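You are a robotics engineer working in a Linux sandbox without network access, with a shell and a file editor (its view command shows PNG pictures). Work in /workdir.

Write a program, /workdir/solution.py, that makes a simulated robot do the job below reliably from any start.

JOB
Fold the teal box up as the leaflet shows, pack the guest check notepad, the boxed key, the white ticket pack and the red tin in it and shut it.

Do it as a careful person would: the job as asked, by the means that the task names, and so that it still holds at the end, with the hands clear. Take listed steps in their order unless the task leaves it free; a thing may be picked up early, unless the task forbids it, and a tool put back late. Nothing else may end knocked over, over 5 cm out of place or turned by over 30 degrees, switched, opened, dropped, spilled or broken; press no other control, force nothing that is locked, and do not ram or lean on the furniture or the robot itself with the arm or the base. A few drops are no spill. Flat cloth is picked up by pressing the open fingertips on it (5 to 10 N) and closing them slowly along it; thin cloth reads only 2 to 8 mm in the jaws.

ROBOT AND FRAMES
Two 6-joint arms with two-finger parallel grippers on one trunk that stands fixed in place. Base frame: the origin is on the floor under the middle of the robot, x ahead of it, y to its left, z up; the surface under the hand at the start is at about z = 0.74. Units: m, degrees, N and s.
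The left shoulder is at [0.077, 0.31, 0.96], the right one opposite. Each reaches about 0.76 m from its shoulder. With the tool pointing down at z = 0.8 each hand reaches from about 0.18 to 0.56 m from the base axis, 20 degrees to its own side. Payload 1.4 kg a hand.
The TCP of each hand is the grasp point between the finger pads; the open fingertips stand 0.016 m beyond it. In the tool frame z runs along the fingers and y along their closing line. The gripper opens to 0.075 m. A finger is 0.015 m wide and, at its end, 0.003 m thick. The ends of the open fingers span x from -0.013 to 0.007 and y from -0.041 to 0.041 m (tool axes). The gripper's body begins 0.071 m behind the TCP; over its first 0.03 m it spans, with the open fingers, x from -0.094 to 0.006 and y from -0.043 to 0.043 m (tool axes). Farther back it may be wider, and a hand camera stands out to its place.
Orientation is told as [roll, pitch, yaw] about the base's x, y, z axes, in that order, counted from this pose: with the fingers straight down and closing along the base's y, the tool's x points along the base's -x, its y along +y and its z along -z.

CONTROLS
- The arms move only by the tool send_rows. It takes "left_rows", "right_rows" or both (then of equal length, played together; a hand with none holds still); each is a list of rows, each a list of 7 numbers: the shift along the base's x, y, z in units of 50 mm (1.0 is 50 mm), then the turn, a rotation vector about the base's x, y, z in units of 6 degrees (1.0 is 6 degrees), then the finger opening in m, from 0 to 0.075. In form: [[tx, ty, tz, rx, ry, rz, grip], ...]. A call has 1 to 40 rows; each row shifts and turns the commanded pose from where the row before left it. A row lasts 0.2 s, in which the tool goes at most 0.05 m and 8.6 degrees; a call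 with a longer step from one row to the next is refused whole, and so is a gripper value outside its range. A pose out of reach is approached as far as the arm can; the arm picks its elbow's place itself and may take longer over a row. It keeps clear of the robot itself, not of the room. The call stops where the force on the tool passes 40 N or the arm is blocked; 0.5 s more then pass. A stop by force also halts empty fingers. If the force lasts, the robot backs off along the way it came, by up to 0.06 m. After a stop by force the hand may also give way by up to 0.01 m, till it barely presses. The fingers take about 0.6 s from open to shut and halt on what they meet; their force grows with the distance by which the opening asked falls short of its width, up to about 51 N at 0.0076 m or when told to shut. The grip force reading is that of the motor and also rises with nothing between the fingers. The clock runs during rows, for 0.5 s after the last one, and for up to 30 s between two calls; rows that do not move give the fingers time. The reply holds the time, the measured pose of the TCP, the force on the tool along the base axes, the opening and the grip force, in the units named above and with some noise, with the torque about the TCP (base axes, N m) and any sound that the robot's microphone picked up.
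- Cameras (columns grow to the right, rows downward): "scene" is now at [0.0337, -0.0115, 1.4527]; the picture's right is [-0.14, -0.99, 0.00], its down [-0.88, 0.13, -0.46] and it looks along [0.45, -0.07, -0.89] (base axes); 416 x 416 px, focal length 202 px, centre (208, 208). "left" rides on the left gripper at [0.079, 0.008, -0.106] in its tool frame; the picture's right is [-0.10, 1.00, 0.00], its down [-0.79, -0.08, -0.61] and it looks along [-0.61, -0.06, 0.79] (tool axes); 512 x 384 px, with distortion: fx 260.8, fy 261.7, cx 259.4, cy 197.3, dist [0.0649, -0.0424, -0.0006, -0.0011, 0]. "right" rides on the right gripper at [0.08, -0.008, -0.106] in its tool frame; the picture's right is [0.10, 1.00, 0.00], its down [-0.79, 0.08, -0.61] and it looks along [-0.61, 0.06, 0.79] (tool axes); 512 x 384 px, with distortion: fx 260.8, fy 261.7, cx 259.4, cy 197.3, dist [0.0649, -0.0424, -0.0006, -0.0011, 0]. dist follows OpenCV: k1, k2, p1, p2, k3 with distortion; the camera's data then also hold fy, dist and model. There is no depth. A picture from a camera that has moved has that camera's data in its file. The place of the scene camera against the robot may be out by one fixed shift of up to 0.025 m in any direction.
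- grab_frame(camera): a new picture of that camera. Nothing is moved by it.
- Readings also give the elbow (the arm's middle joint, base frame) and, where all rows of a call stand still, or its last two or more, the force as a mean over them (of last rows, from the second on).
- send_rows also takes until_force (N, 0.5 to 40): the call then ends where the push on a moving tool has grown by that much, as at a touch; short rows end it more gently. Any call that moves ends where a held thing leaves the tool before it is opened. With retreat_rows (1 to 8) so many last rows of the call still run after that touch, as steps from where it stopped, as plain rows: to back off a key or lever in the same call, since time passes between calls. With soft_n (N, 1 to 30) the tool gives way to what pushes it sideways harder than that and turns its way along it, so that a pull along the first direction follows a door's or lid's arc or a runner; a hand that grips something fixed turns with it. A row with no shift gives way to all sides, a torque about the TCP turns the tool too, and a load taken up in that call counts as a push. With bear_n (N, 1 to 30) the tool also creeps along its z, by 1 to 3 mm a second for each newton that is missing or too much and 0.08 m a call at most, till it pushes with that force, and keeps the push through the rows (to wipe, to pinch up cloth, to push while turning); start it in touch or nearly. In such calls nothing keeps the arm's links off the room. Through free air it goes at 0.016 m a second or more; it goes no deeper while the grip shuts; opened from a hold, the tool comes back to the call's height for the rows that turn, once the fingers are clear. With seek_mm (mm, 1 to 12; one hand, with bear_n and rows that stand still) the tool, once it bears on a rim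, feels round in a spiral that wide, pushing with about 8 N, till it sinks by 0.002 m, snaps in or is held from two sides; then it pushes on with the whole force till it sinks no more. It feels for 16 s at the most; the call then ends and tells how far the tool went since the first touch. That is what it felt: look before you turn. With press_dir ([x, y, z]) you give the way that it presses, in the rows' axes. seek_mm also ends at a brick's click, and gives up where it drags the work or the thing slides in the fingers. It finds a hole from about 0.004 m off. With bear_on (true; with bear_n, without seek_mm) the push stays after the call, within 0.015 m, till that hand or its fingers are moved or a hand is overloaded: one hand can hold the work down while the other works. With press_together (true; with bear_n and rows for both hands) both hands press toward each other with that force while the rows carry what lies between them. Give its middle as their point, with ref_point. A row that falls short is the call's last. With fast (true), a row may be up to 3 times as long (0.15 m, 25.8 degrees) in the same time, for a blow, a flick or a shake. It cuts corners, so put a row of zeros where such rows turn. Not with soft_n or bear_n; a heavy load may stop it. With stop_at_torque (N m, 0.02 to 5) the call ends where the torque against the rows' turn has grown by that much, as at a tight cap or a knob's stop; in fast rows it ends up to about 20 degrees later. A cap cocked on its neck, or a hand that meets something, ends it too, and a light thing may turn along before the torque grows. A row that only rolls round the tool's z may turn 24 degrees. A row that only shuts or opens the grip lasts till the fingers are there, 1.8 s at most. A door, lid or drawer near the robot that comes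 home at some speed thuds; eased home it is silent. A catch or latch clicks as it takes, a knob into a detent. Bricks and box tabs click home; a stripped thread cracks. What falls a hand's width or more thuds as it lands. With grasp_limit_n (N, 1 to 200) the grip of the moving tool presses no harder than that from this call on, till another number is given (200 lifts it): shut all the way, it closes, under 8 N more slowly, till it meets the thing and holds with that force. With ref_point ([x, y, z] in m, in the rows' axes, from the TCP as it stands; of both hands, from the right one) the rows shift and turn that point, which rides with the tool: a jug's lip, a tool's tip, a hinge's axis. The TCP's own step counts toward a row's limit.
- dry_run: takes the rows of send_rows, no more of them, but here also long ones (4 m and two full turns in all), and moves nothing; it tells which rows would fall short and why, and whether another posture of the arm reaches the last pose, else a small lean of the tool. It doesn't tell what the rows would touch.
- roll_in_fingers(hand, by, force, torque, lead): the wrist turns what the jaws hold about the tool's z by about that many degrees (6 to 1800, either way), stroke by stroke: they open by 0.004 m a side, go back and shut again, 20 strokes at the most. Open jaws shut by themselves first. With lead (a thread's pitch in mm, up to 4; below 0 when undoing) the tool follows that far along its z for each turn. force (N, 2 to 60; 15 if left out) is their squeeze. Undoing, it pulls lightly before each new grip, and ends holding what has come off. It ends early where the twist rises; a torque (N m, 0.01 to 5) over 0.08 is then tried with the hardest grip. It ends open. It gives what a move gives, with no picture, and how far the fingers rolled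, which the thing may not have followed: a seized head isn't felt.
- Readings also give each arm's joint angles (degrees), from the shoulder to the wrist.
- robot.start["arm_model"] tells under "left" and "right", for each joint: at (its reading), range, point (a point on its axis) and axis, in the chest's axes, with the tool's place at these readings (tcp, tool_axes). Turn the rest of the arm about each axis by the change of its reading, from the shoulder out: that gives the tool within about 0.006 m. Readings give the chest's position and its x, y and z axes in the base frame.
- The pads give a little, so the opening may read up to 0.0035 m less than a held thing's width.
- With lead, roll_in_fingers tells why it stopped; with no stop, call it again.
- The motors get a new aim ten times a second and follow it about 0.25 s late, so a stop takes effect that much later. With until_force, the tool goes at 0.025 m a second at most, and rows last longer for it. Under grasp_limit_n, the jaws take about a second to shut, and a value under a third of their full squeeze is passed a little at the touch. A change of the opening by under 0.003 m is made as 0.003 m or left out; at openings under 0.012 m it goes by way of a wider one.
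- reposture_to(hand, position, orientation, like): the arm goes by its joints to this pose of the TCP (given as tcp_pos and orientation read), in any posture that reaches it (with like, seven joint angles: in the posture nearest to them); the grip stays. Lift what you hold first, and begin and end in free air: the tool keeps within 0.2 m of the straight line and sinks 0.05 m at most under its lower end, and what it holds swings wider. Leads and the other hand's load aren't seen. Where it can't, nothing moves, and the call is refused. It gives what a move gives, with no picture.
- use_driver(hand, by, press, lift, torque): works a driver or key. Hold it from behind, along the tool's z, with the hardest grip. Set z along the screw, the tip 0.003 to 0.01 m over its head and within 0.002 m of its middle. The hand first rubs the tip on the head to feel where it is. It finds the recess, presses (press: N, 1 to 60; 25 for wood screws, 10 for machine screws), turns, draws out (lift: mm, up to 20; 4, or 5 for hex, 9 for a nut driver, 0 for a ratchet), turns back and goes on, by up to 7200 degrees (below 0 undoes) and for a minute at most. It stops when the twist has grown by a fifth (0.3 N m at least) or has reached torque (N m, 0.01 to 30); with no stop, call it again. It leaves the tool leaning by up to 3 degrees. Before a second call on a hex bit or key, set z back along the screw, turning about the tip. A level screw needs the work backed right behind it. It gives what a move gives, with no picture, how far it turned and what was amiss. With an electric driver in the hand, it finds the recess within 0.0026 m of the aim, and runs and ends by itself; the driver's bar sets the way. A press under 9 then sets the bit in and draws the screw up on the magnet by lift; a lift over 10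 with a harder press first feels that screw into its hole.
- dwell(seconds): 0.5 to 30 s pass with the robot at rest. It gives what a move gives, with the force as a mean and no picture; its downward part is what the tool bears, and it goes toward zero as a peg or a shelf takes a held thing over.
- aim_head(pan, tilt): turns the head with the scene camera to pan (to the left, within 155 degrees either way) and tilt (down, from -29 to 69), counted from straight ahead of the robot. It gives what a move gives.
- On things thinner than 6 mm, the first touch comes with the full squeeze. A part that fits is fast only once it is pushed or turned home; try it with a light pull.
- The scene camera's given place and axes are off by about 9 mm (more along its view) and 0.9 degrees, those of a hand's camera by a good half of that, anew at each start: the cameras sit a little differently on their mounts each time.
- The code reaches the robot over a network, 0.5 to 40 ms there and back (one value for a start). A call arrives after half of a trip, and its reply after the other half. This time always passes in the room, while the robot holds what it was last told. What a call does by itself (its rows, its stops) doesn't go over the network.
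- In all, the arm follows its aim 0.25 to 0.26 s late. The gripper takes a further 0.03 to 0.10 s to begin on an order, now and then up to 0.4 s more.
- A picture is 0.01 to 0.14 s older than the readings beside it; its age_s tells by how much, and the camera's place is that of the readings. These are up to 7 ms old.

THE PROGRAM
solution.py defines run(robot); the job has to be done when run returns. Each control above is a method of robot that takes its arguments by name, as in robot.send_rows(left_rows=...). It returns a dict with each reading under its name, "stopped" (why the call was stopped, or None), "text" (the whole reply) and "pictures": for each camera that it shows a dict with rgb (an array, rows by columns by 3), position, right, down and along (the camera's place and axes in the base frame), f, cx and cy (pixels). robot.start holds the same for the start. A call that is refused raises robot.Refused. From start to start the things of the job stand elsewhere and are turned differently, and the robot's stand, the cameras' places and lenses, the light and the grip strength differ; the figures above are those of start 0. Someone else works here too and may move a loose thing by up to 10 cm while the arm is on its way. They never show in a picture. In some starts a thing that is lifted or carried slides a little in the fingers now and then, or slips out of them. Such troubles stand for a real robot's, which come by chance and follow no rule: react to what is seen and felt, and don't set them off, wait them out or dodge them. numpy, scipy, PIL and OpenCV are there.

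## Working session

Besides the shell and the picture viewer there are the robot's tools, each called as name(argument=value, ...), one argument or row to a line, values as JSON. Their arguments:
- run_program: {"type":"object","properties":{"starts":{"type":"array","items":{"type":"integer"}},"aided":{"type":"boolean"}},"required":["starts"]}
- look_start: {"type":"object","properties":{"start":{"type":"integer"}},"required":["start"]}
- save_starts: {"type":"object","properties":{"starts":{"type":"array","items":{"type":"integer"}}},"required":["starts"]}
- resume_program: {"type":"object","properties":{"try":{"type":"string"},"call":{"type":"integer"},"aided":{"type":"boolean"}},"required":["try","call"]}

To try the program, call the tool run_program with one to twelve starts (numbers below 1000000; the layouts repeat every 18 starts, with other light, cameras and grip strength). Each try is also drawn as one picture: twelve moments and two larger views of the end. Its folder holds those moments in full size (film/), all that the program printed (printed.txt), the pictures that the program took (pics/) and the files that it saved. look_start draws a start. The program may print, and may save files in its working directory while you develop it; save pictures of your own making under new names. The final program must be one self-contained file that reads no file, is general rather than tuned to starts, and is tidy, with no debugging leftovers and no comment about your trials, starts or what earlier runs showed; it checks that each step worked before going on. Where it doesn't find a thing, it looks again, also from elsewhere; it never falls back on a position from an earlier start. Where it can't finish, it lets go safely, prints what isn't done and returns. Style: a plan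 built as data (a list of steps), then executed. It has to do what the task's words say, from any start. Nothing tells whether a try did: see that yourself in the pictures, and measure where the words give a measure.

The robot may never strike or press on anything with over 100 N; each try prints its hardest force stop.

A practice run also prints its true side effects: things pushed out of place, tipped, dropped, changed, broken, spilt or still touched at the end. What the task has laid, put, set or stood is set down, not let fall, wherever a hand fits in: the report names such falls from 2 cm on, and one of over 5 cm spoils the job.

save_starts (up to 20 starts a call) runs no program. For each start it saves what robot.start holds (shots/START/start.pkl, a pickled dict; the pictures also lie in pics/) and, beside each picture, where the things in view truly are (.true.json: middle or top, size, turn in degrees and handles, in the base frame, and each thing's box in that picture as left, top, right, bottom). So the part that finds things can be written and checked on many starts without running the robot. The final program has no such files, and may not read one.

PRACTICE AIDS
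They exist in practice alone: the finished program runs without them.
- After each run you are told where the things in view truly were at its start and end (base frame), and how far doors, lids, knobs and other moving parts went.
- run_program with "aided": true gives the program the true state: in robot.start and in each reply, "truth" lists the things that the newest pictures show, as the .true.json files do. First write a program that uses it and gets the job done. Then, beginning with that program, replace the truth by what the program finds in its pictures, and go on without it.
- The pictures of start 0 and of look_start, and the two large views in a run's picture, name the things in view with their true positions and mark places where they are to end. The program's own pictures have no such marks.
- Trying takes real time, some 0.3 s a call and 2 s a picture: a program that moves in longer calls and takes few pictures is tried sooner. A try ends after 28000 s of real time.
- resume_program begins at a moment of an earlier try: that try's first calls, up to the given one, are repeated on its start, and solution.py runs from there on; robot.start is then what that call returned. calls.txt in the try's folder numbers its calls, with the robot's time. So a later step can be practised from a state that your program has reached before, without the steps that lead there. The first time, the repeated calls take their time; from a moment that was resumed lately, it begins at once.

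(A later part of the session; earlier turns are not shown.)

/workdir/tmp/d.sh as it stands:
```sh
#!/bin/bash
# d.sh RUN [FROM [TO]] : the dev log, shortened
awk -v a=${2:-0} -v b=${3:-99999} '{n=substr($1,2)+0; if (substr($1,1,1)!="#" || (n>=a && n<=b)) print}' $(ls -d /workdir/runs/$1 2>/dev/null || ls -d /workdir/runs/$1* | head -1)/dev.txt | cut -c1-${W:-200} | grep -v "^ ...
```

```bash
cd /workdir && W=170 tmp/d.sh 079_start27 330 420 | tail -70; echo ------; W=170 tmp/d.sh 079_start62 330 470 | tail -90
```

```text
#332    front raised [-23  75 -22  75] lean 55.2 gap 1.1 45.2 F [ 3 -2  2] -0.12 front:90 inner:51 side+:82 (0.442,-0.361,-30)
#337   see right (0.442,-0.363,-30) shares [0.76, 0.65, 0.62] [202, 140, 136] err [ 1 -1  0] front:50>49/50
#337  choose the front wall right front along -0.010 slant 0 flip -1 cost 0.0 room 99 merit 5.1
#341    front up [-18  76  19  50] lean -34.8 gap 45.1 0.1 F [1 2 1] -0.02 front:89 inner:54 side+:82 (0.442,-0.361,-30)
#350    front rolled [-4 32  2 32] lean -0.2 gap 5.3 35.7 F [-1  0 13] -0.03 front:90 top:52 inner:127 (0.442,-0.361,-30)
#353    front heel 0 [-15  33   6  31] lean -3.6 gap 20.4 0.8 F [0 0 1] 0.01 front:89 top:37 inner:117 (0.422,-0.353,-34)
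#355    front heel 12 [-14  21   7  20] lean -3.0 gap 20.4 1.2 F [-1  1 14] -0.14 front:90 top:44 inner:117 (0.422,-0.353,-34)
#357    front heel 25 [-14  16   6  15] lean -2.9 gap 19.6 0.0 F [ 6 -3 24] 0.06 front:90 top:52 inner:116 (0.422,-0.353,-34)
#359    front heel 0 [-15  23   5  22] lean -0.8 gap 20.1 1.1 F [0 2 1] 0.09 front:90 top:45 inner:117 (0.421,-0.352,-34)
#363    front heel 8 [-4 21  2 21] lean 0.2 gap 6.4 7.3 F [1 1 9] -0.01 front:90 top:55 inner:125 (0.422,-0.352,-34)
#365    front heel 15 [-4 19  2 19] lean 0.2 gap 6.4 7.6 F [ 1 -3 16] 0.11 front:90 top:55 inner:124 (0.422,-0.352,-34)
#367    front heel 28 [-3 17  3 17] lean 0.2 gap 6.4 7.9 F [ 1 -1 28] 0.11 front:90 top:55 inner:124 (0.422,-0.352,-34)
#369    front heel 30 [-5 17  1 17] lean -0.2 gap 6.3 7.9 F [ 6  0 28] 0.13 front:90 top:55 inner:124 (0.422,-0.352,-34)
#373    front heel 12 [-13  22   7  21] lean -2.3 gap 20.2 1.5 F [-1 -1 14] -0.22 front:89 top:49 inner:113 (0.420,-0.350,-34)
#375    front heel 28 [-19  18   2  17] lean -3.2 gap 20.8 4.9 F [ 3 -4 28] -0.30 front:90 top:58 inner:103 (0.420,-0.350,-34)
#376   ! stop ['press_ridge', 'press_home', 'lock_inner'] stopped in row 10 (right hand): the held thing left the tool; the commanded pose is now the measured one []
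#379    front heel 0 [-15  24   5  24] lean -0.9 gap 19.9 0.4 F [0 0 1] 0.03 front:89 top:50 inner:111 (0.419,-0.350,-33)
#383    front heel 8 [-4 22  2 22] lean 0.2 gap 6.0 27.6 F [0 1 9] -0.07 front:90 top:54 inner:125 (0.420,-0.350,-33)
#385    front heel 15 [-4 21  2 21] lean 0.2 gap 6.0 27.4 F [ 0 -3 16] 0.04 front:90 top:54 inner:125 (0.420,-0.350,-33)
#387    front heel 28 [-4 19  2 19] lean 0.3 gap 6.0 27.7 F [ 0  1 27] 0.01 front:90 top:54 inner:125 (0.420,-0.350,-33)
#389    front heel 30 [-5 19  1 19] lean -0.0 gap 6.0 27.6 F [ 5  2 28] 0.05 front:90 top:54 inner:125 (0.420,-0.350,-33)
#393    front heel 12 [-12  21   9  20] lean -2.8 gap 20.1 0.5 F [ 0 -1 13] -0.06 front:90 top:57 inner:110 (0.421,-0.350,-33)
#395    front heel 30 [-16  17   3  16] lean -3.6 gap 19.8 0.1 F [ 5 -3 28] 0.10 front:90 top:63 inner:103 (0.421,-0.350,-33)
#397    front heel 0 [-15  26   5  26] lean -1.5 gap 20.2 1.0 F [-1 -2  0] 0.05 front:89 top:53 inner:108 (0.421,-0.350,-33)
#401    front heel 8 [-5 23  1 23] lean 0.0 gap 6.2 7.1 F [0 2 8] -0.04 front:90 top:56 inner:124 (0.421,-0.350,-33)
#403    front heel 15 [-5 21  1 21] lean -0.2 gap 6.3 7.0 F [ 0  3 15] -0.05 front:90 top:56 inner:124 (0.421,-0.350,-33)
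#405    front heel 28 [-4 18  2 18] lean -0.3 gap 6.3 7.3 F [ 1  0 26] 0.11 front:90 top:56 inner:124 (0.421,-0.350,-33)
#407    front heel 30 [-7 18 -1 18] lean -0.7 gap 6.3 7.1 F [ 5 -1 27] 0.14 front:90 top:56 inner:124 (0.421,-0.350,-33)
#412   see right (0.418,-0.352,-33) shares [0.63, 0.75, 0.73, 0.63, 0.74] [134, 154, 154, 134, 113] err [-1 -2  0] front:50>53/52 top:2>41/35 inner:46>59/74 side-:87>88/8
#412 FAILED the inner wall did not click home
#419   see (0.418,-0.348,-32) shares [0.77]  err [-2 -2  0] inner:59>60/74
#419 Traceback (most recent call last):
  File "solution.py", line 2436, in run
    main(job)
    ~~~~^^^^^
  File "solution.py", line 2424, in main
    steps(job)
    ~~~~~^^^^^
  File "solution.py", line 2419, in steps
    carry_out(job, step, arguments)
    ~~~~~~~~~^^^^^^^^^^^^^^^^^^^^^^
  File "solution.py", line 2257, in carry_out
    return step(job, *arguments)
  File "solution.py", line 1664, in fold_front
    arrange(job, hold_ways(job.box), roll_ways(job.box), *[raise_ways(job.box)] * flat)
                                                          ~~~~~~~~~~~~~~~~~~~~~~^~~~~~
TypeError: can't multiply sequence by non-int of type 'numpy.bool'

#419 END t=663 None
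------
#331   see right (0.388,-0.358,-0) shares [0.76]  err [-1  2  0] 
#339   see right (0.343,-0.357,-10) shares [0.75]  err [-2  1  0] 
#339  arrange fold_front (0.343,-0.357,-10) worth 6.4 best 11.4 (0.340,-0.360,-10) gain 4.9
#339  choose the lid left  cost 1.0 room 99 merit 11.0
#342  choose the inner wall right inner along 0.015 slant 0 flip -1 cost 0.4 room 24 merit 11.6
#345   see right (0.345,-0.358,-9) shares [0.7]  err [0 1 1] 
#351    inner climbed [ 2 31  4 31] lean -0.1 gap 1.3 43.3 F [1 1 0] 0.07 front:6 top:8 inner:73 (0.343,-0.361,-10)
#354    front raised [-23  73 -22  75] lean 54.9 gap 1.3 42.2 F [ 2 -1  1] -0.08 front:101 inner:40 front ear-:126 side+:74 front ear+:125 (0.344,-0.361,-10)
#359   see right (0.345,-0.360,-10) shares [0.73, 0.63, 0.64] [201, 122, 120] err [1 1 0] front:50>50/55
#359  choose the front wall right front along -0.010 slant 0 flip -1 cost 0.0 room 99 merit 7.7
#363    front up [-18  77  19  51] lean -34.4 gap 45.0 0.1 F [3 1 0] 0.03 front:91 side-:74 front ear-:98 side+:73 front ear+:98 (0.344,-0.361,-10)
#372    front rolled [-16  57 -16  57] lean -3.0 gap 0.0 43.4 F [-5 -1 35] -0.07 front:101 top:13 inner:64 side-:79 front ear-:138 front ear+:138 (0.344,-0.361,-10)
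#372 FAILED the inner wall did not roll over the ears
#379   see (0.342,-0.357,-10) shares [0.83, 0.82, 0.83, 0.83, 0.84] [196, 174, 190, 196, 182] err [-1  1  0] front:50>55/57 top:2>4/2 inner:46>48/47 side-:87>84/77 front 
#379  choose the front wall right -1 cost 0.0 room 99 merit 12.0
#382   see right (0.343,-0.358,-10) shares [0.8, 0.77, 0.78, 0.8, 0.81] [220, 179, 186, 220, 188] err [-1  1  0] front:50>54/57 top:2>5/2 inner:46>49/47 side-:87>77/77 fr
#382  arrange fold_front (0.343,-0.358,-10) worth 6.5 best 12.0 (0.355,-0.400,-25) gain 4.9
#382  slide right side+ along 0.000 slant 0 flip 1 cost 0.0 room 99 (0.343,-0.358,-10) -> (0.355,-0.400,-25)
#385   see right (0.342,-0.357,-10) shares [0.79]  err [-1  2  0] 
#392   see right (0.354,-0.397,-25) shares [0.72]  err [-2  1  0] 
#392  arrange fold_front (0.354,-0.397,-25) worth 12.0 best 12.0 (0.355,-0.400,-25) gain -0.0
#392  choose the lid left  cost 2.0 room 99 merit 10.0
#395  choose the front wall right front along -0.010 slant 0 flip -1 cost 0.0 room 99 merit 12.0
#399    front up [-19  77  18  52] lean -34.6 gap 45.0 0.2 F [1 0 0] 0.00 front:91 inner:51 (0.356,-0.399,-25)
#408    front rolled [-3 58 -3 58] lean 0.3 gap 0.0 41.5 F [-1 -2 33] -0.09 front:92 top:15 inner:75 side-:82 front ear-:105 front ear+:107 (0.356,-0.399,-25)
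#408 FAILED the inner wall did not roll over the ears
#415   see (0.357,-0.396,-24) shares [0.83, 0.78, 0.85, 0.83, 0.84] [206, 179, 201, 206, 195] err [1 1 1] front:50>56/57 top:2>4/3 inner:46>48/48 side-:77>81/84 front ear
#415  choose the front wall right -1 cost 0.0 room 99 merit 12.0
#418   see right (0.356,-0.396,-24) shares [0.81, 0.78, 0.78, 0.81, 0.75] [231, 189, 191, 231, 199] err [0 1 1] front:50>55/57 top:2>5/3 inner:46>49/48 side-:77>84/84 fro
#418  choose the lid left  cost 2.0 room 99 merit 10.0
#421  choose the front wall right front along -0.010 slant 0 flip -1 cost 0.0 room 99 merit 12.0
#425    front up [-20  77  17  52] lean -34.6 gap 45.0 0.0 F [ 1  1 -1] 0.02 front:90 inner:53 side-:84 (0.356,-0.397,-24)
#430   ! stop ['roll_inner', 'fold_front', 'carry_out'] stopped in row 3 (right hand): the held thing left the tool; the commanded pose is now the measured one []
#432   ! stop ['roll_inner', 'fold_front', 'carry_out'] stopped in row 4 (right hand): the held thing left the tool; the commanded pose is now the measured one []
#436   ! stop ['roll_inner', 'fold_front', 'carry_out'] stopped in row 2 (right hand): the held thing left the tool; the commanded pose is now the measured one []
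#441    front rolled [-3 10  3 11] lean 0.2 gap 5.3 57.0 F [0 0 1] -0.06 front:90 top:53 inner:127 side-:88 side+:88 (0.355,-0.396,-25)
#444    front heel 0 [-15  31   6  30] lean -4.0 gap 20.5 0.1 F [ 0 -2  1] 0.03 front:90 top:36 inner:120 side-:88 side+:88 (0.348,-0.394,-26)
#446    front heel 12 [-14  26   6  25] lean -3.9 gap 20.5 1.2 F [-2 -2 16] -0.14 front:89 top:43 inner:115 side-:88 side+:88 (0.348,-0.394,-26)
#448    front heel 25 [-17  23   3  21] lean -5.1 gap 20.0 2.5 F [ 1 -4 26] -0.31 front:90 top:82 inner:77 side-:89 side+:89 (0.348,-0.394,-26)
#450    front heel 0 [-14  26   6  25] lean -1.2 gap 19.8 0.5 F [0 3 3] 0.02 front:89 top:72 inner:90 side-:88 side+:88 (0.348,-0.395,-26)
#454    front heel 8 [-3 25  4 25] lean 0.2 gap 6.3 5.8 F [ 0 -1 11] -0.05 front:90 top:72 inner:108 side-:89 side+:89 (0.348,-0.395,-26)
#456    front heel 15 [-3 24  4 24] lean 0.2 gap 6.5 6.7 F [ 0  0 17] -0.06 front:90 top:77 inner:103 side-:89 side+:89 (0.348,-0.395,-26)
#457   heard click, click
#458    front heel 28 [-3 21  4 21] lean 0.1 gap 6.5 7.2 F [ 0 -1 29] -0.16 front:90 top:88 inner:92 side-:89 side+:89 (0.348,-0.395,-26)
#460    front heel 30 [-5 20  2 20] lean -0.4 gap 6.5 7.4 F [ 4  0 31] -0.16 front:90 top:88 inner:92 side-:89 side+:89 (0.348,-0.395,-26)
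#465   see right (0.348,-0.393,-26) shares [0.84, 0.8, 0.8] [186, 176, 177] err [0 1 0] front:90>90/90 top:88>89/89 inner:92>93/91
#465 STEP 8 fold up the first wing t=745
#466  choose the wing- right wing- along 0.215 slant -15 flip 1 cost 5.0 room 20 merit 7.0
#469   see right (0.344,-0.391,-26) shares [0.89]  err [-5  1  0] 
```

```bash
cd /workdir && W=190 tmp/d.sh 079_start62 0 330 | grep -v "spot\|arrange\|choose" | tail -70
```

```text
#0 STEP 0 find the box t=0
#36 STEP 1 find the things t=73
#41 STEP 2 fold up one side t=73
#44   see right (0.375,-0.387,2) shares [0.81]  err [0 2 0] 
#47    side+ planted [-15   1  60  -2] lean -1.8 gap 75.0 0.0 F [ 2  0 15] 0.61 
#54    side+ pry | 2 -11 66 9 21 | 3 -12 66 10 20 | 12 -11 63 9 21 | 23 -8 44 0 13 | 28 -6 26 0 10 [-6  1 17 14] lean 28.4 gap 26.0 0.1 F [ 2 -3 10] 0.11 side+:8 (0.379,-0.390,2)
#58   see right (0.378,-0.389,2) shares [0.75, 0.75, 0.75, 0.7] [159, 158, 154, 107] err [-1  1  0] side+:0>8/8
#61    side+ planted [-14   1  60  -2] lean -1.6 gap 74.5 0.1 F [ 2  0 16] 0.55 
#68    side+ pry | 2 -12 65 11 19 | 4 -12 64 10 20 | 12 -9 59 8 18 | 24 -6 51 16 15 | 30 -5 49 11 12 [-5  2 37 27] lean 30.0 gap 49.3 11.1 F [ 2  0 12] 0.28 side+:39 (0.376,-0.390,1)
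#72   see right (0.375,-0.388,1) shares [0.77, 0.76] [159, 160] err [-1  2  0] side+:13>13/14
#80    side+ climbed [-3 42 -2 42] lean -0.8 gap 1.0 55.1 F [0 0 7] 0.09 side+:90 (0.374,-0.388,1)
#83    side+ held [-24  34 -24  34] lean 31.0 gap 1.0 54.9 F [-1  0  7] -0.06 side+:122 (0.373,-0.389,1)
#89   see right (0.371,-0.389,1) shares [0.8]  err [-1  2  0] 
#93    side+ pinned [-42   1  21   3] lean 1.9 gap 63.5 0.0 F [ 0  0 16] 0.50 
#98   ! stop ['overbend', 'fold_panel', 'fold_side'] stopped in row 2 (right hand): the held thing left the tool; the commanded pose is now the measured one []
#105    side+ swept [-40   0 -33   5] lean 37.3 gap 8.5 4.6 F [1 0 9] -0.16 side+:139 (0.354,-0.389,-2)
#110   see right (0.352,-0.388,-2) shares [0.8, 0.81] [135, 155] err [-1  1  0] side+:87>80/80
#110 STEP 3 turn the box so that its lid is on the left t=178
#110 STEP 4 fold up the other side t=178
#110  slide right side+ along 0.000 slant 0 flip 1 cost 0.0 room 99 (0.352,-0.388,-2) -> (0.385,-0.360,30)
#113   see right (0.352,-0.388,-2) shares [0.82]  err [-1  1  0] 
#120   see right (0.386,-0.360,29) shares [0.77]  err [0 2 0] 
#123   see right (0.387,-0.362,29) shares [0.78]  err [-1  1  0] 
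#126    side- planted [-13   2  62   2] lean -0.5 gap 74.5 0.0 F [-2  0 16] -0.20 
#132    side- pry | 2 -9 68 9 21 | 4 -9 68 9 21 | 12 -7 64 14 20 | 22 -5 39 0 18 [-5  3 31 17] lean 22.2 gap 39.0 0.2 F [-2  0 18] 0.20  (0.386,-0.364,29)
#136   see right (0.385,-0.363,29) shares [0.81, 0.8, 0.77, 0.72] [177, 177, 171, 123] err [0 1 0] side-:0>4/2
#139    side- planted [-12   2  63   2] lean -0.5 gap 74.5 0.1 F [-2  2 15] -0.19 
#146    side- pry | 2 -9 68 11 21 | 3 -9 68 11 21 | 12 -9 66 12 22 | 24 -4 58 7 21 | 30 -0 50 8 17 [ 0  4 43 29] lean 30.4 gap 50.0 8.5 F [ 1  0 17] 0.33 side-:32 (0.388,-0.362,29)
#150   see right (0.387,-0.361,30) shares [0.81, 0.8] [179, 181] err [0 1 1] side-:13>12/9
#158    side- climbed [-8 46 -7 46] lean -2.3 gap 1.0 57.2 F [-1  1  9] 0.09 side-:86 (0.399,-0.357,30)
#161    side- held [-27  39 -26  40] lean 31.0 gap 1.0 57.2 F [0 0 6] -0.06 side-:121 (0.399,-0.357,30)
#167   see right (0.395,-0.355,29) shares [0.8]  err [-1  2 -1] 
#171    side- pinned [-39   2  24   4] lean 2.5 gap 64.0 0.1 F [-1  0 17] 0.56 
#176   ! stop ['overbend', 'fold_panel', 'fold_side'] stopped in row 2 (right hand): the held thing left the tool; the commanded pose is now the measured one []
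#180   ! stop ['overbend', 'fold_panel', 'fold_side'] stopped in row 2 (right hand): the held thing left the tool; the commanded pose is now the measured one []
#184    side- swept [-30   2 -24   7] lean 39.8 gap 8.3 0.0 F [ 0  0 11] -0.08 side-:127 (0.406,-0.340,34)
#189   see right (0.407,-0.338,34) shares [0.81]  err [-1  1  0] 
#193    side- pinned [-39   1  25   4] lean 2.4 gap 64.0 0.0 F [ 0  0 17] 0.58 
#198   ! stop ['overbend', 'fold_panel', 'fold_side'] stopped in row 2 (right hand): the held thing left the tool; the commanded pose is now the measured one []
#205    side- swept [-30   2 -24   7] lean 39.5 gap 8.5 2.1 F [ 2  0 11] -0.12 side-:139 (0.415,-0.328,36)
#210   see right (0.413,-0.327,36) shares [0.82, 0.73] [187, 155] err [-2  2  0] side-:87>84/83
#210 STEP 5 loosen the inner wall t=325
#210  slide right side- along 0.000 slant 0 flip -1 cost 0.0 room 99 (0.413,-0.327,36) -> (0.400,-0.340,35)
#213   see right (0.415,-0.326,36) shares [0.73]  err [0 1 0] 
#221   see right (0.403,-0.337,35) shares [0.76]  err [-1  1  0] 
#224   see right (0.403,-0.336,35) shares [0.78]  err [-1  2  0] 
#227    inner planted [-14   1  61  -1] lean -1.3 gap 75.0 0.0 F [-1 -1 15] 0.54 
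#234    inner pry | 1 -11 66 10 19 | 4 -11 66 9 20 | 12 -10 64 9 20 | 23 -7 48 0 18 | 36 -4 16 0 12 [-4  1  9 11] lean 36.1 gap 16.0 0.1 F [-1  1 12] 0.03  (0.406,-0.340,35)
#238   see right (0.405,-0.339,35) shares [0.76, 0.76, 0.72, 0.68] [188, 187, 171, 142] err [-1  2  0] inner:0>2/0
#241    inner planted [-15   1  60  -1] lean -1.6 gap 75.0 0.0 F [ 0  0 15] 0.45 
#248    inner pry | 2 -12 68 6 22 | 4 -11 66 11 21 | 11 -12 66 7 20 | 24 -3 52 8 15 | 39 -3 50 11 11 [-3  2 36 33] lean 38.7 gap 49.8 10.6 F [ 4  0 11] 0.16 top:9 inner:34 (0.406,-0.339,35)
#252   see right (0.404,-0.336,36) shares [0.75, 0.71] [187, 172] err [0 2 1] inner:13>7/11
#260    inner climbed [-5 45 -4 45] lean -0.8 gap 1.0 56.7 F [-2 -1  8] 0.04 top:6 inner:82 side-:83 (0.400,-0.332,36)
#263    inner held [-2 45 -1 45] lean -0.5 gap 1.0 57.5 F [1 0 7] 0.07 top:6 inner:83 side-:83 (0.400,-0.332,36)
#268   see right (0.391,-0.319,36) shares [0.74]  err [-1  2  0] 
#268 STEP 6 turn in the ears t=402
#268  slide right side- along 0.000 slant 0 flip -1 cost 0.0 room 99 (0.391,-0.319,36) -> (0.385,-0.360,0)
#271   see right (0.392,-0.319,36) shares [0.72]  err [0 1 0] 
#280   see right (0.388,-0.359,-0) shares [0.78]  err [-1  1  0] 
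#286   see right (0.389,-0.358,0) shares [0.72]  err [0 2 0] 
#291    side+ front ear+ [-20  34 -19  34] lean -1.3 gap 1.0 57.2 F [-1  0  1] -0.02 side+:89 front ear+:149 (0.390,-0.360,0)
#297   see right (0.388,-0.357,-0) shares [0.71]  err [-2  3  0] 
#302    side+ back ear+ [-18  35 -19  35] lean 179.3 gap 1.0 56.4 F [0 0 1] 0.01 side+:90 back ear+:152 (0.390,-0.360,0)
#308   see right (0.387,-0.357,-0) shares [0.85]  err [-3  3  0] 
#313    side- back ear- [-15  35 -16  35] lean 179.1 gap 1.0 57.7 F [0 1 2] 0.01 back ear-:153 (0.390,-0.360,0)
#319   see right (0.389,-0.360,-0) shares [0.78]  err [-1  0  0] 
#324    side- front ear- [-12  33 -11  32] lean -0.9 gap 1.0 57.0 F [0 1 0] -0.00 front ear-:152 (0.389,-0.360,0)
#327 STEP 7 fold up the front wall and roll the inner wall over the ears t=533
#328  slide right side+ along 0.000 slant 0 flip 1 cost 0.0 room 99 (0.389,-0.360,-0) -> (0.340,-0.360,-10)
```

```bash
cd /workdir && for r in runs/07[4-9]_start*; do echo -n "$(basename $r) "; grep -h "front raised\|front rolled\|FAILED" $r/dev.txt | sed 's/lean.*F \[[^]]*\] *-\?[0-9.]*//' | cut -c1-110 | tr '\n' '|' | cut -c1-260; grep -h -m1 "front heel 0" $r/dev.txt | grep -o "([^)]*)$" | tr '\n' ' '; grep -c "front heel 12" $r/dev.txt; done
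```

```text
074_start27 #317    front raised [-22  75 -22  76]  front:91 inner:51 back ear-:82 (0.442,-0.284,-20)|#337    front rolled [-4 11  2 11]  front:90 top:53 inner:126 back ear-:82 (0.442,-0.284,-20)|#686 FAILED the box does not look as it should|#707 FAILED the box does not 
(0.425,-0.281,-23) 1
074_start33 #301    front raised [-21  75 -21  76]  front:90 (0.415,-0.222,-10)|#321    front rolled [-5 10  1 10]  front:90 top:53 inner:126 (0.413,-0.222,-10)|
(0.400,-0.222,-12) 1
074_start37 #359    front raised [-25  77 -24  78]  front:90 inner:51 (0.343,-0.338,-4)|#377    front rolled [-5 13  1 13]  front:90 top:53 inner:127 (0.343,-0.338,-5)|
(0.339,-0.338,-5) 1
074_start44 #438    front raised [-21  76 -21  77]  front:91 side-:77 front ear+:100 (0.341,-0.360,-10)|#457    front rolled [-5 66  2 66]  front:75 inner:70 side-:77 (0.338,-0.345,-11)|#457 FAILED the inner wall did not roll over the ears|#524    front rolled [-1 57 -1 5
0
074_start49 #353    front raised [-16  76 -16  77]  front:91 (0.352,-0.341,-5)|#373    front rolled [-3 14  2 14]  front:90 top:54 inner:126 (0.352,-0.341,-5)|
(0.347,-0.342,-6) 1
074_start52 #189 FAILED the fingers did not get hold of the side+|#415 FAILED the fingers did not get hold of the side+|#586 FAILED the fingers did not get hold of the side+|#784 FAILED the fingers did not get hold of the side+|#970 FAILED the fingers did not get hold of 
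0
075_start27 #316    front raised [-27  78 -27  79]  front:90 inner:51 (0.443,-0.281,-20)|#338    front rolled [-4  9  1  9]  front:90 top:52 inner:127 (0.443,-0.281,-20)|#727 FAILED the white ticket pack did not get into the box|#802 FAILED the white ticket pack did not g
(0.426,-0.278,-23) 1
075_start36 #353    front raised [-21  72 -20  73]  front:92 front ear-:112 side+:80 front ear+:101 (0.394,-0.282,-5)|#373    front rolled [-4  9  1  9]  front:90 top:53 inner:126 (0.393,-0.282,-5)|
(0.390,-0.282,-6) 1
075_start39 #355    front raised [-22  75 -21  76]  front:92 inner:50 side-:82 front ear-:101 front ear+:106 (0.366,-0.242|#375    front rolled [-3 11  3 11]  front:90 top:54 inner:126 (0.367,-0.243,0)|
(0.364,-0.243,-1) 1
075_start40 #296    front raised [-26  76 -25  77]  front:90 inner:51 (0.423,-0.221,4)|#314    front rolled [-4 11  1 11]  front:90 top:52 inner:127 (0.423,-0.221,4)|
(0.416,-0.223,3) 1
075_start44 #353    front raised [-18  76 -17  77]  front:92 front ear-:103 front ear+:107 (0.343,-0.359,-10)|#373    front rolled [-3 13  3 14]  front:90 top:53 inner:126 (0.343,-0.360,-10)|
(0.340,-0.360,-10) 1
075_start52 #277    front raised [-19  72 -18  73]  front:91 inner:51 (0.405,-0.262,1)|#297    front rolled [-4  9  1  9]  front:90 top:52 inner:128 (0.405,-0.262,1)|#684 FAILED the red tin did not get into the box|#759 FAILED the red tin did not get into the box|
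(0.403,-0.262,0) 1
076_start52 0
077_start42 #313    front raised [-23  76 -22  77]  front:90 inner:51 (0.400,-0.302,0)|#333    front rolled [-3 13  2 13]  front:90 top:52 inner:127 (0.400,-0.302,0)|
(0.387,-0.304,-3) 1
077_start45 #369    front raised [-21  76 -21  77]  front:91 front ear+:98 (0.441,-0.284,-20)|#389    front rolled [-3  9  2  9]  front:90 top:53 inner:126 (0.440,-0.284,-21)|#696 FAILED the guest check notepad did not get into the box|#771 FAILED no hand gets at the whit
(0.426,-0.281,-23) 1
077_start46 #328    front raised [-20  75 -20  76]  front:91 front ear-:100 front ear+:97 (0.401,-0.258,7)|#351    front rolled [-3  9  3  9]  front:90 top:52 inner:128 (0.400,-0.258,7)|
(0.392,-0.260,5) 1
077_start47 #307    front raised [-24  76 -23  77]  front:87 inner:54 (0.408,-0.259,0)|#327    front rolled [-5 12  1 12]  front:90 top:54 inner:126 (0.407,-0.259,0)|
(0.405,-0.260,0) 1
077_start50 #324    front raised [-25  77 -25  78]  front:90 inner:51 (0.416,-0.241,0)|#342    front rolled [-3 13  2 13]  front:90 top:53 inner:126 (0.416,-0.241,0)|
(0.407,-0.243,-1) 1
077_start51 #340    front raised [-28  77 -27  78]  front:90 inner:51 (0.405,-0.218,-9)|#358    front rolled [-5 12  1 12]  front:90 top:53 inner:127 (0.405,-0.218,-9)|
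(0.395,-0.219,-11) 1
077_start53 #333    front raised [-21  75 -21  75]  front:91 inner:51 (0.417,-0.245,4)|#355    front rolled [-4  9  1  9]  front:90 top:53 inner:127 (0.416,-0.245,4)|
(0.412,-0.246,3) 1
077_start70 #311    front raised [-22  74 -21  74]  front:90 inner:51 (0.401,-0.261,1)|#329    front rolled [-4 13  2 13]  front:90 top:54 inner:126 (0.400,-0.261,1)|
(0.398,-0.261,0) 1
078_start45 #342    front raised [-24  77 -23  78]  front:89 inner:52 (0.443,-0.260,-15)|#360    front rolled [-3 13  2 13]  front:90 top:53 inner:126 (0.444,-0.260,-15)|#684 FAILED the guest check notepad did not get into the box|#766 FAILED the guest check notepad did n
(0.425,-0.258,-18) 1
078_start56 #329    front raised [-19  73 -19  74]  front:91 inner:51 (0.378,-0.281,1)|#351    front rolled [-4 11  2 11]  front:90 top:53 inner:126 (0.376,-0.281,1)|
(0.375,-0.281,0) 1
078_start59 #297    front raised [-26  76 -25  77]  front:90 inner:51 (0.410,-0.220,15)|#319    front rolled [-6  8  0  8]  front:90 top:52 inner:127 (0.408,-0.220,15)|
(0.405,-0.221,14) 1
078_start61 #367    front raised [-28  79 -27  80]  front:88 inner:54 (0.387,-0.279,-4)|#389    front rolled [-4 10  2 10]  front:90 top:53 inner:126 (0.385,-0.279,-4)|
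(0.383,-0.279,-5) 1
078_start63 #385    front raised [-18  77 -17  78]  front:91 front ear-:95 front ear+:96 (0.439,-0.283,-20)|#405    front rolled [-2 10  3 10]  front:90 top:53 inner:126 (0.439,-0.283,-20)|#759 FAILED the guest check notepad did not get into the box|#846 FAILED the guest 
(0.426,-0.281,-22) 1
079_start27 #332    front raised [-23  75 -22  75]  front:90 inner:51 side+:82 (0.442,-0.361,-30)|#350    front rolled [-4 32  2 32]  front:90 top:52 inner:127 (0.442,-0.361,-30)|#412 FAILED the inner wall did not click home|
(0.422,-0.353,-34) 3
079_start43 #473    front raised [-23  75 -23  75]  front:91 inner:51 side-:80 front ear-:96 front ear+:99 (0.393,-0.301,-|#491    front rolled [-4 34  1 34]  front:90 top:56 inner:124 (0.394,-0.301,-9)|
(0.384,-0.301,-11) 1
079_start45 #412    front raised [-20  74 -20  75]  front:90 inner:51 (0.444,-0.283,-20)|#432    front rolled [-3  8  2  8]  front:90 top:53 inner:126 (0.443,-0.283,-20)|
(0.427,-0.280,-23) 1
079_start48 #329    front raised [-25  78 -24  79]  front:88 inner:53 back ear+:85 (0.398,-0.281,-1)|#347    front rolled [-4  9  1  9]  front:90 top:53 inner:127 back ear+:85 (0.397,-0.281,-1)|
(0.394,-0.282,-1) 1
079_start62 #354    front raised [-23  73 -22  75]  front:101 inner:40 front ear-:126 side+:74 front ear+:125 (0.344,-0.36|#372    front rolled [-16  57 -16  57]  front:101 top:13 inner:64 side-:79 front ear-:138 front ear+:138 (0.34|#372 FAILED the inner wall did not rol
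(0.348,-0.394,-26) 1
079_start63 #385    front raised [-18  75 -17  76]  front:91 front ear-:106 front ear+:99 (0.437,-0.362,-30)|#407    front rolled [-2  7  4  8]  front:90 top:54 inner:126 (0.437,-0.362,-30)|
(0.426,-0.358,-32) 1
```

```bash
cd /workdir && cat tmp/show.py | head -30; python3 tmp/show.py 079_start27 0.8 350 353 355 357 367 375; for r in 079_start45 079_start63 079_start43 079_start48 078_start45 077_start42; do echo $r; grep -h "front heel" runs/$r/dev.txt | head -4 | cut -c1-150; done
```

```text
import sys; sys.path.insert(0,'tmp')
from lib import *
import cv2,numpy as np
L=log(sys.argv[1]); sc=float(sys.argv[2]); ims=[]
for a in sys.argv[3:]:
    r=L[int(a)-1]; im=np.ascontiguousarray(list(r['pictures'].values())[0]['rgb'])
    im=cv2.resize(im,None,fx=sc,fy=sc,interpolation=cv2.INTER_AREA if sc<1 else cv2.INTER_CUBIC); cv2.putText(im,a,(3,14),0,.5,(255,0,255),2); ims.append(im)
sheet(ims,min(len(ims),max(1,int(1560//(512*sc)))))
079_start45
#435    front heel 0 [-15  31   5  30] lean -3.9 gap 20.4 0.8 F [-1 -1  1] 0.02 front:89 top:36 inner:118 (0.427,-0.280,-23)
#437    front heel 12 [-14  23   6  22] lean -3.4 gap 20.4 0.5 F [-1 -2 14] -0.02 front:89 top:44 inner:115 (0.427,-0.280,-23)
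#439    front heel 25 [-16  19   2  18] lean -3.7 gap 18.8 11.7 F [ 3 -2 25] -0.29 front:90 top:74 inner:89 (0.427,-0.280,-23)
#441    front heel 0 [-15  25   7  25] lean -0.9 gap 21.3 0.4 F [0 0 1] -0.05 front:89 top:60 inner:101 (0.427,-0.280,-23)
079_start63
#410    front heel 0 [-13  31   7  30] lean -3.8 gap 20.2 0.5 F [-1 -1  0] 0.02 front:89 top:37 inner:118 (0.426,-0.358,-32)
#412    front heel 12 [-13  24   8  23] lean -3.7 gap 20.2 1.9 F [-1 -4 15] -0.12 front:89 top:44 inner:114 (0.426,-0.358,-32)
#414    front heel 25 [-17  20   4  18] lean -4.2 gap 20.4 1.6 F [ 4 -4 26] -0.20 front:90 top:83 inner:77 (0.426,-0.358,-32)
#416    front heel 0 [-13  25   7  25] lean -1.1 gap 20.0 0.2 F [-1 -2  1] 0.06 front:89 top:66 inner:95 (0.426,-0.358,-32)
079_start43
#494    front heel 0 [-16  32   4  31] lean -3.7 gap 20.4 1.0 F [-1 -1  1] 0.02 front:89 top:39 inner:114 (0.384,-0.301,-11)
#496    front heel 12 [-15  25   5  24] lean -3.6 gap 20.4 1.3 F [-3 -3 15] -0.17 front:89 top:49 inner:109 (0.384,-0.301,-11)
#498    front heel 25 [-19  21   1  19] lean -4.8 gap 20.2 2.2 F [ 3 -3 25] -0.20 front:90 top:83 inner:76 (0.384,-0.301,-11)
#500    front heel 0 [-15  25   5  24] lean -1.5 gap 19.7 0.6 F [ 0 -1  2] -0.02 front:89 top:72 inner:88 (0.384,-0.301,-11)
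079_start48
#350    front heel 0 [-17  31   4  30] lean -3.9 gap 20.3 0.5 F [-1 -1  1] 0.06 front:89 top:36 inner:119 back ear+:85 (0.394,-0.282,-1)
#352    front heel 12 [-17  24   4  23] lean -4.0 gap 20.7 1.2 F [-1 -3 14] -0.08 front:89 top:42 inner:116 back ear+:85 (0.394,-0.282,-1)
#354    front heel 25 [-19  20   1  19] lean -4.5 gap 20.3 0.1 F [ 2 -4 26] -0.12 front:90 top:85 inner:76 back ear+:85 (0.394,-0.282,-1)
#356    front heel 0 [-16  24   4  24] lean -1.2 gap 20.7 1.6 F [-1  0  4] 0.04 front:89 top:72 inner:89 back ear+:85 (0.394,-0.282,-1)
078_start45
#363    front heel 0 [-15  31   6  30] lean -4.1 gap 20.2 0.5 F [-1  0  1] 0.01 front:89 top:36 inner:118 (0.425,-0.258,-18)
#365    front heel 12 [-14  23   6  22] lean -3.9 gap 20.4 0.8 F [ 0 -4 14] -0.11 front:89 top:43 inner:116 (0.425,-0.258,-18)
#367    front heel 25 [-19  20   2  19] lean -4.2 gap 20.4 1.2 F [ 4 -4 24] -0.14 front:90 top:68 inner:92 (0.426,-0.258,-18)
#369    front heel 0 [-14  25   6  25] lean -1.3 gap 20.2 0.4 F [-1 -2  1] -0.00 front:89 top:58 inner:103 (0.426,-0.258,-18)
077_start42
#336    front heel 0 [-16  31   4  30] lean -3.7 gap 20.3 0.8 F [-1  0  1] 0.04 front:89 top:36 inner:118 (0.387,-0.304,-3)
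#338    front heel 12 [-15  23   5  21] lean -3.6 gap 20.5 1.2 F [-3 -2 14] -0.08 front:89 top:41 inner:117 (0.387,-0.304,-3)
#340    front heel 25 [-20  17   1  15] lean -4.6 gap 20.5 3.9 F [ 2 -1 23] -0.25 front:90 top:78 inner:82 (0.387,-0.304,-3)
#344    front heel 0 [-14  23   5  23] lean -0.8 gap 19.7 0.1 F [-1 -1  1] 0.07 front:89 top:66 inner:95 (0.387,-0.304,-2)
```

View /workdir/tmp/a.png

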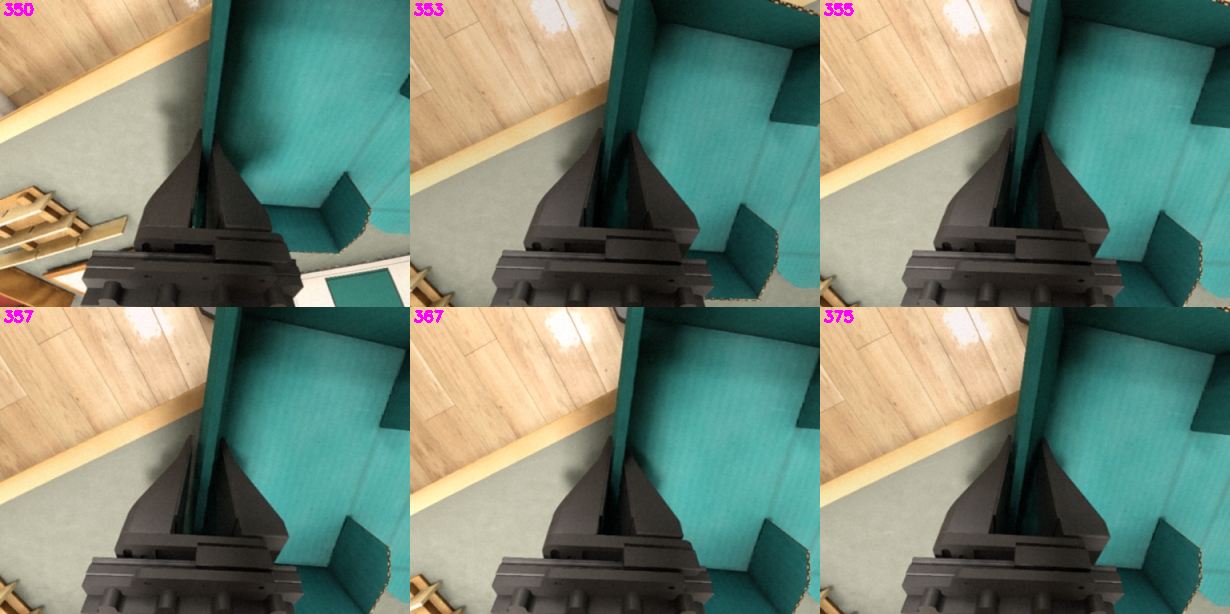

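```bash
cd /workdir && for r in runs/07[4-9]_start*; do echo -n "$(basename $r) "; grep -h -A3 "side. swept" $r/dev.txt | grep -o "swept \[[^]]*\]\|side.:1[0-9][0-9]\|side.:[0-9]*>[0-9]*/[0-9]*" | tr -s ' ' | tr '\n' ' ' | cut -c1-230; echo; done
```

```text
074_start27 swept [-33 1 -21 11] side-:145 side-:87>86/86 swept [-42 -1 -26 11] side+:143 side+:87>84/85 

074_start33 swept [-36 0 -24 10] side+:148 side+:87>87/87 swept [-32 0 -19 11] side-:144 side-:87>84/85 

074_start37 swept [-43 -2 -28 10] side+:145 side+:87>87/86 swept [-31 1 -19 11] side-:144 side-:87>85/86 

074_start44 swept [-42 0 -27 12] side+:145 side+:87>88/86 swept [-30 1 -26 5] side-:131 side-:87>87/76 

074_start49 swept [-41 -1 -25 12] side+:143 side+:87>88/85 swept [-34 1 -21 12] side-:147 side-:87>88/87 

074_start52 swept [-34 2 -21 12] side-:147 side-:87>86/87 side+:0>0/49 

075_start27 swept [-33 1 -19 12] side-:137 side-:87>82/83 swept [-43 0 -28 11] side+:143 side+:87>84/85 

075_start36 swept [-40 1 -33 6] side+:138 side+:87>80/80 swept [-31 1 -19 11] side-:142 side-:87>85/84 side+:87>81/78 

075_start39 swept [-44 0 -28 12] side+:143 side+:87>90/85 swept [-32 2 -25 8] side-:138 side-:87>82/81 

075_start40 swept [-44 -3 -28 9] side+:145 side+:87>87/86 swept [-36 0 -23 10] side-:145 side-:87>86/86 

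075_start44 swept [-42 0 -27 12] side+:143 side+:87>87/85 swept [-37 1 -22 14] side-:142 side-:87>84/84 

075_start52 swept [-40 1 -28 10] side+:146 side+:87>86/87 swept [-34 2 -21 12] side-:145 side-:87>86/86 

076_start52 
077_start42 swept [-42 -1 -27 10] side-:143 side-:87>85/85 swept [-36 0 -24 10] side+:148 side+:87>87/88 

077_start45 swept [-27 1 -18 8] side-:142 side-:87>83/84 swept [-40 0 -28 9] side+:145 side+:87>85/86 

077_start46 swept [-43 -1 -33 6] side+:143 side+:87>88/84 swept [-33 0 -21 10] side-:143 side-:87>85/85 

077_start47 swept [-31 0 -19 10] side-:142 side-:87>83/84 swept [-38 -1 -25 9] side+:147 side+:87>85/87 

077_start50 swept [-45 -1 -28 11] side+:143 side+:87>88/85 swept [-34 1 -21 12] side-:144 side-:87>84/86 

077_start51 swept [-36 1 -29 6] side+:139 swept [-37 1 -28 8] side+:145 side+:87>85/85 swept [-33 1 -21 11] side-:144 side-:87>85/86 

077_start53 swept [-43 -2 -28 9] side+:143 side+:87>86/85 swept [-31 0 -25 5] side-:131 swept [-31 1 -20 11] side-:144 side-:87>85/85 

077_start70 swept [-41 0 -29 10] side+:146 side+:87>86/87 swept [-27 1 -20 7] side-:128 swept [-30 2 -18 12] side-:147 side-:87>87/87 

078_start45 swept [-30 1 -21 9] side-:146 side-:87>86/87 swept [-40 0 -28 10] side+:146 side+:87>86/87 

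078_start56 swept [-40 1 -28 10] side+:145 side+:87>85/86 swept [-33 2 -21 12] side-:145 side-:87>85/86 

078_start59 swept [-42 -2 -28 9] side-:143 side-:87>84/85 swept [-35 -1 -22 10] side+:142 side+:87>85/83 

078_start61 swept [-41 1 -25 13] side+:140 side+:87>86/83 swept [-36 1 -21 13] side-:142 side-:87>84/84 

078_start63 swept [-40 1 -25 13] side-:144 side-:87>85/86 swept [-39 0 -27 10] side+:145 side+:87>86/86 

079_start27 swept [-35 1 -23 11] side-:147 side-:87>87/87 swept [-42 0 -30 9] side+:139 side+:87>81/81 

079_start43 swept [-42 0 -26 12] side+:141 side+:87>91/84 swept [-34 0 -18 14] side-:134 side-:87>83/80 

079_start45 swept [-27 1 -19 9] side-:145 side-:87>86/86 swept [-37 0 -31 5] side+:137 swept [-38 0 -26 10] side+:144 side+:87>84/85 

079_start48 swept [-43 -1 -30 8] side+:147 side+:87>87/88 swept [-35 1 -22 11] side-:145 side-:87>86/86 

079_start62 swept [-40 0 -33 5] side+:139 side+:87>80/80 swept [-30 2 -24 7] side-:127 swept [-30 2 -24 7] side-:139 side-:87>84/83 

079_start63 swept [-39 1 -24 14] side-:144 side-:87>84/86 swept [-42 0 -26 12] side+:140 side+:87>83/83 
```

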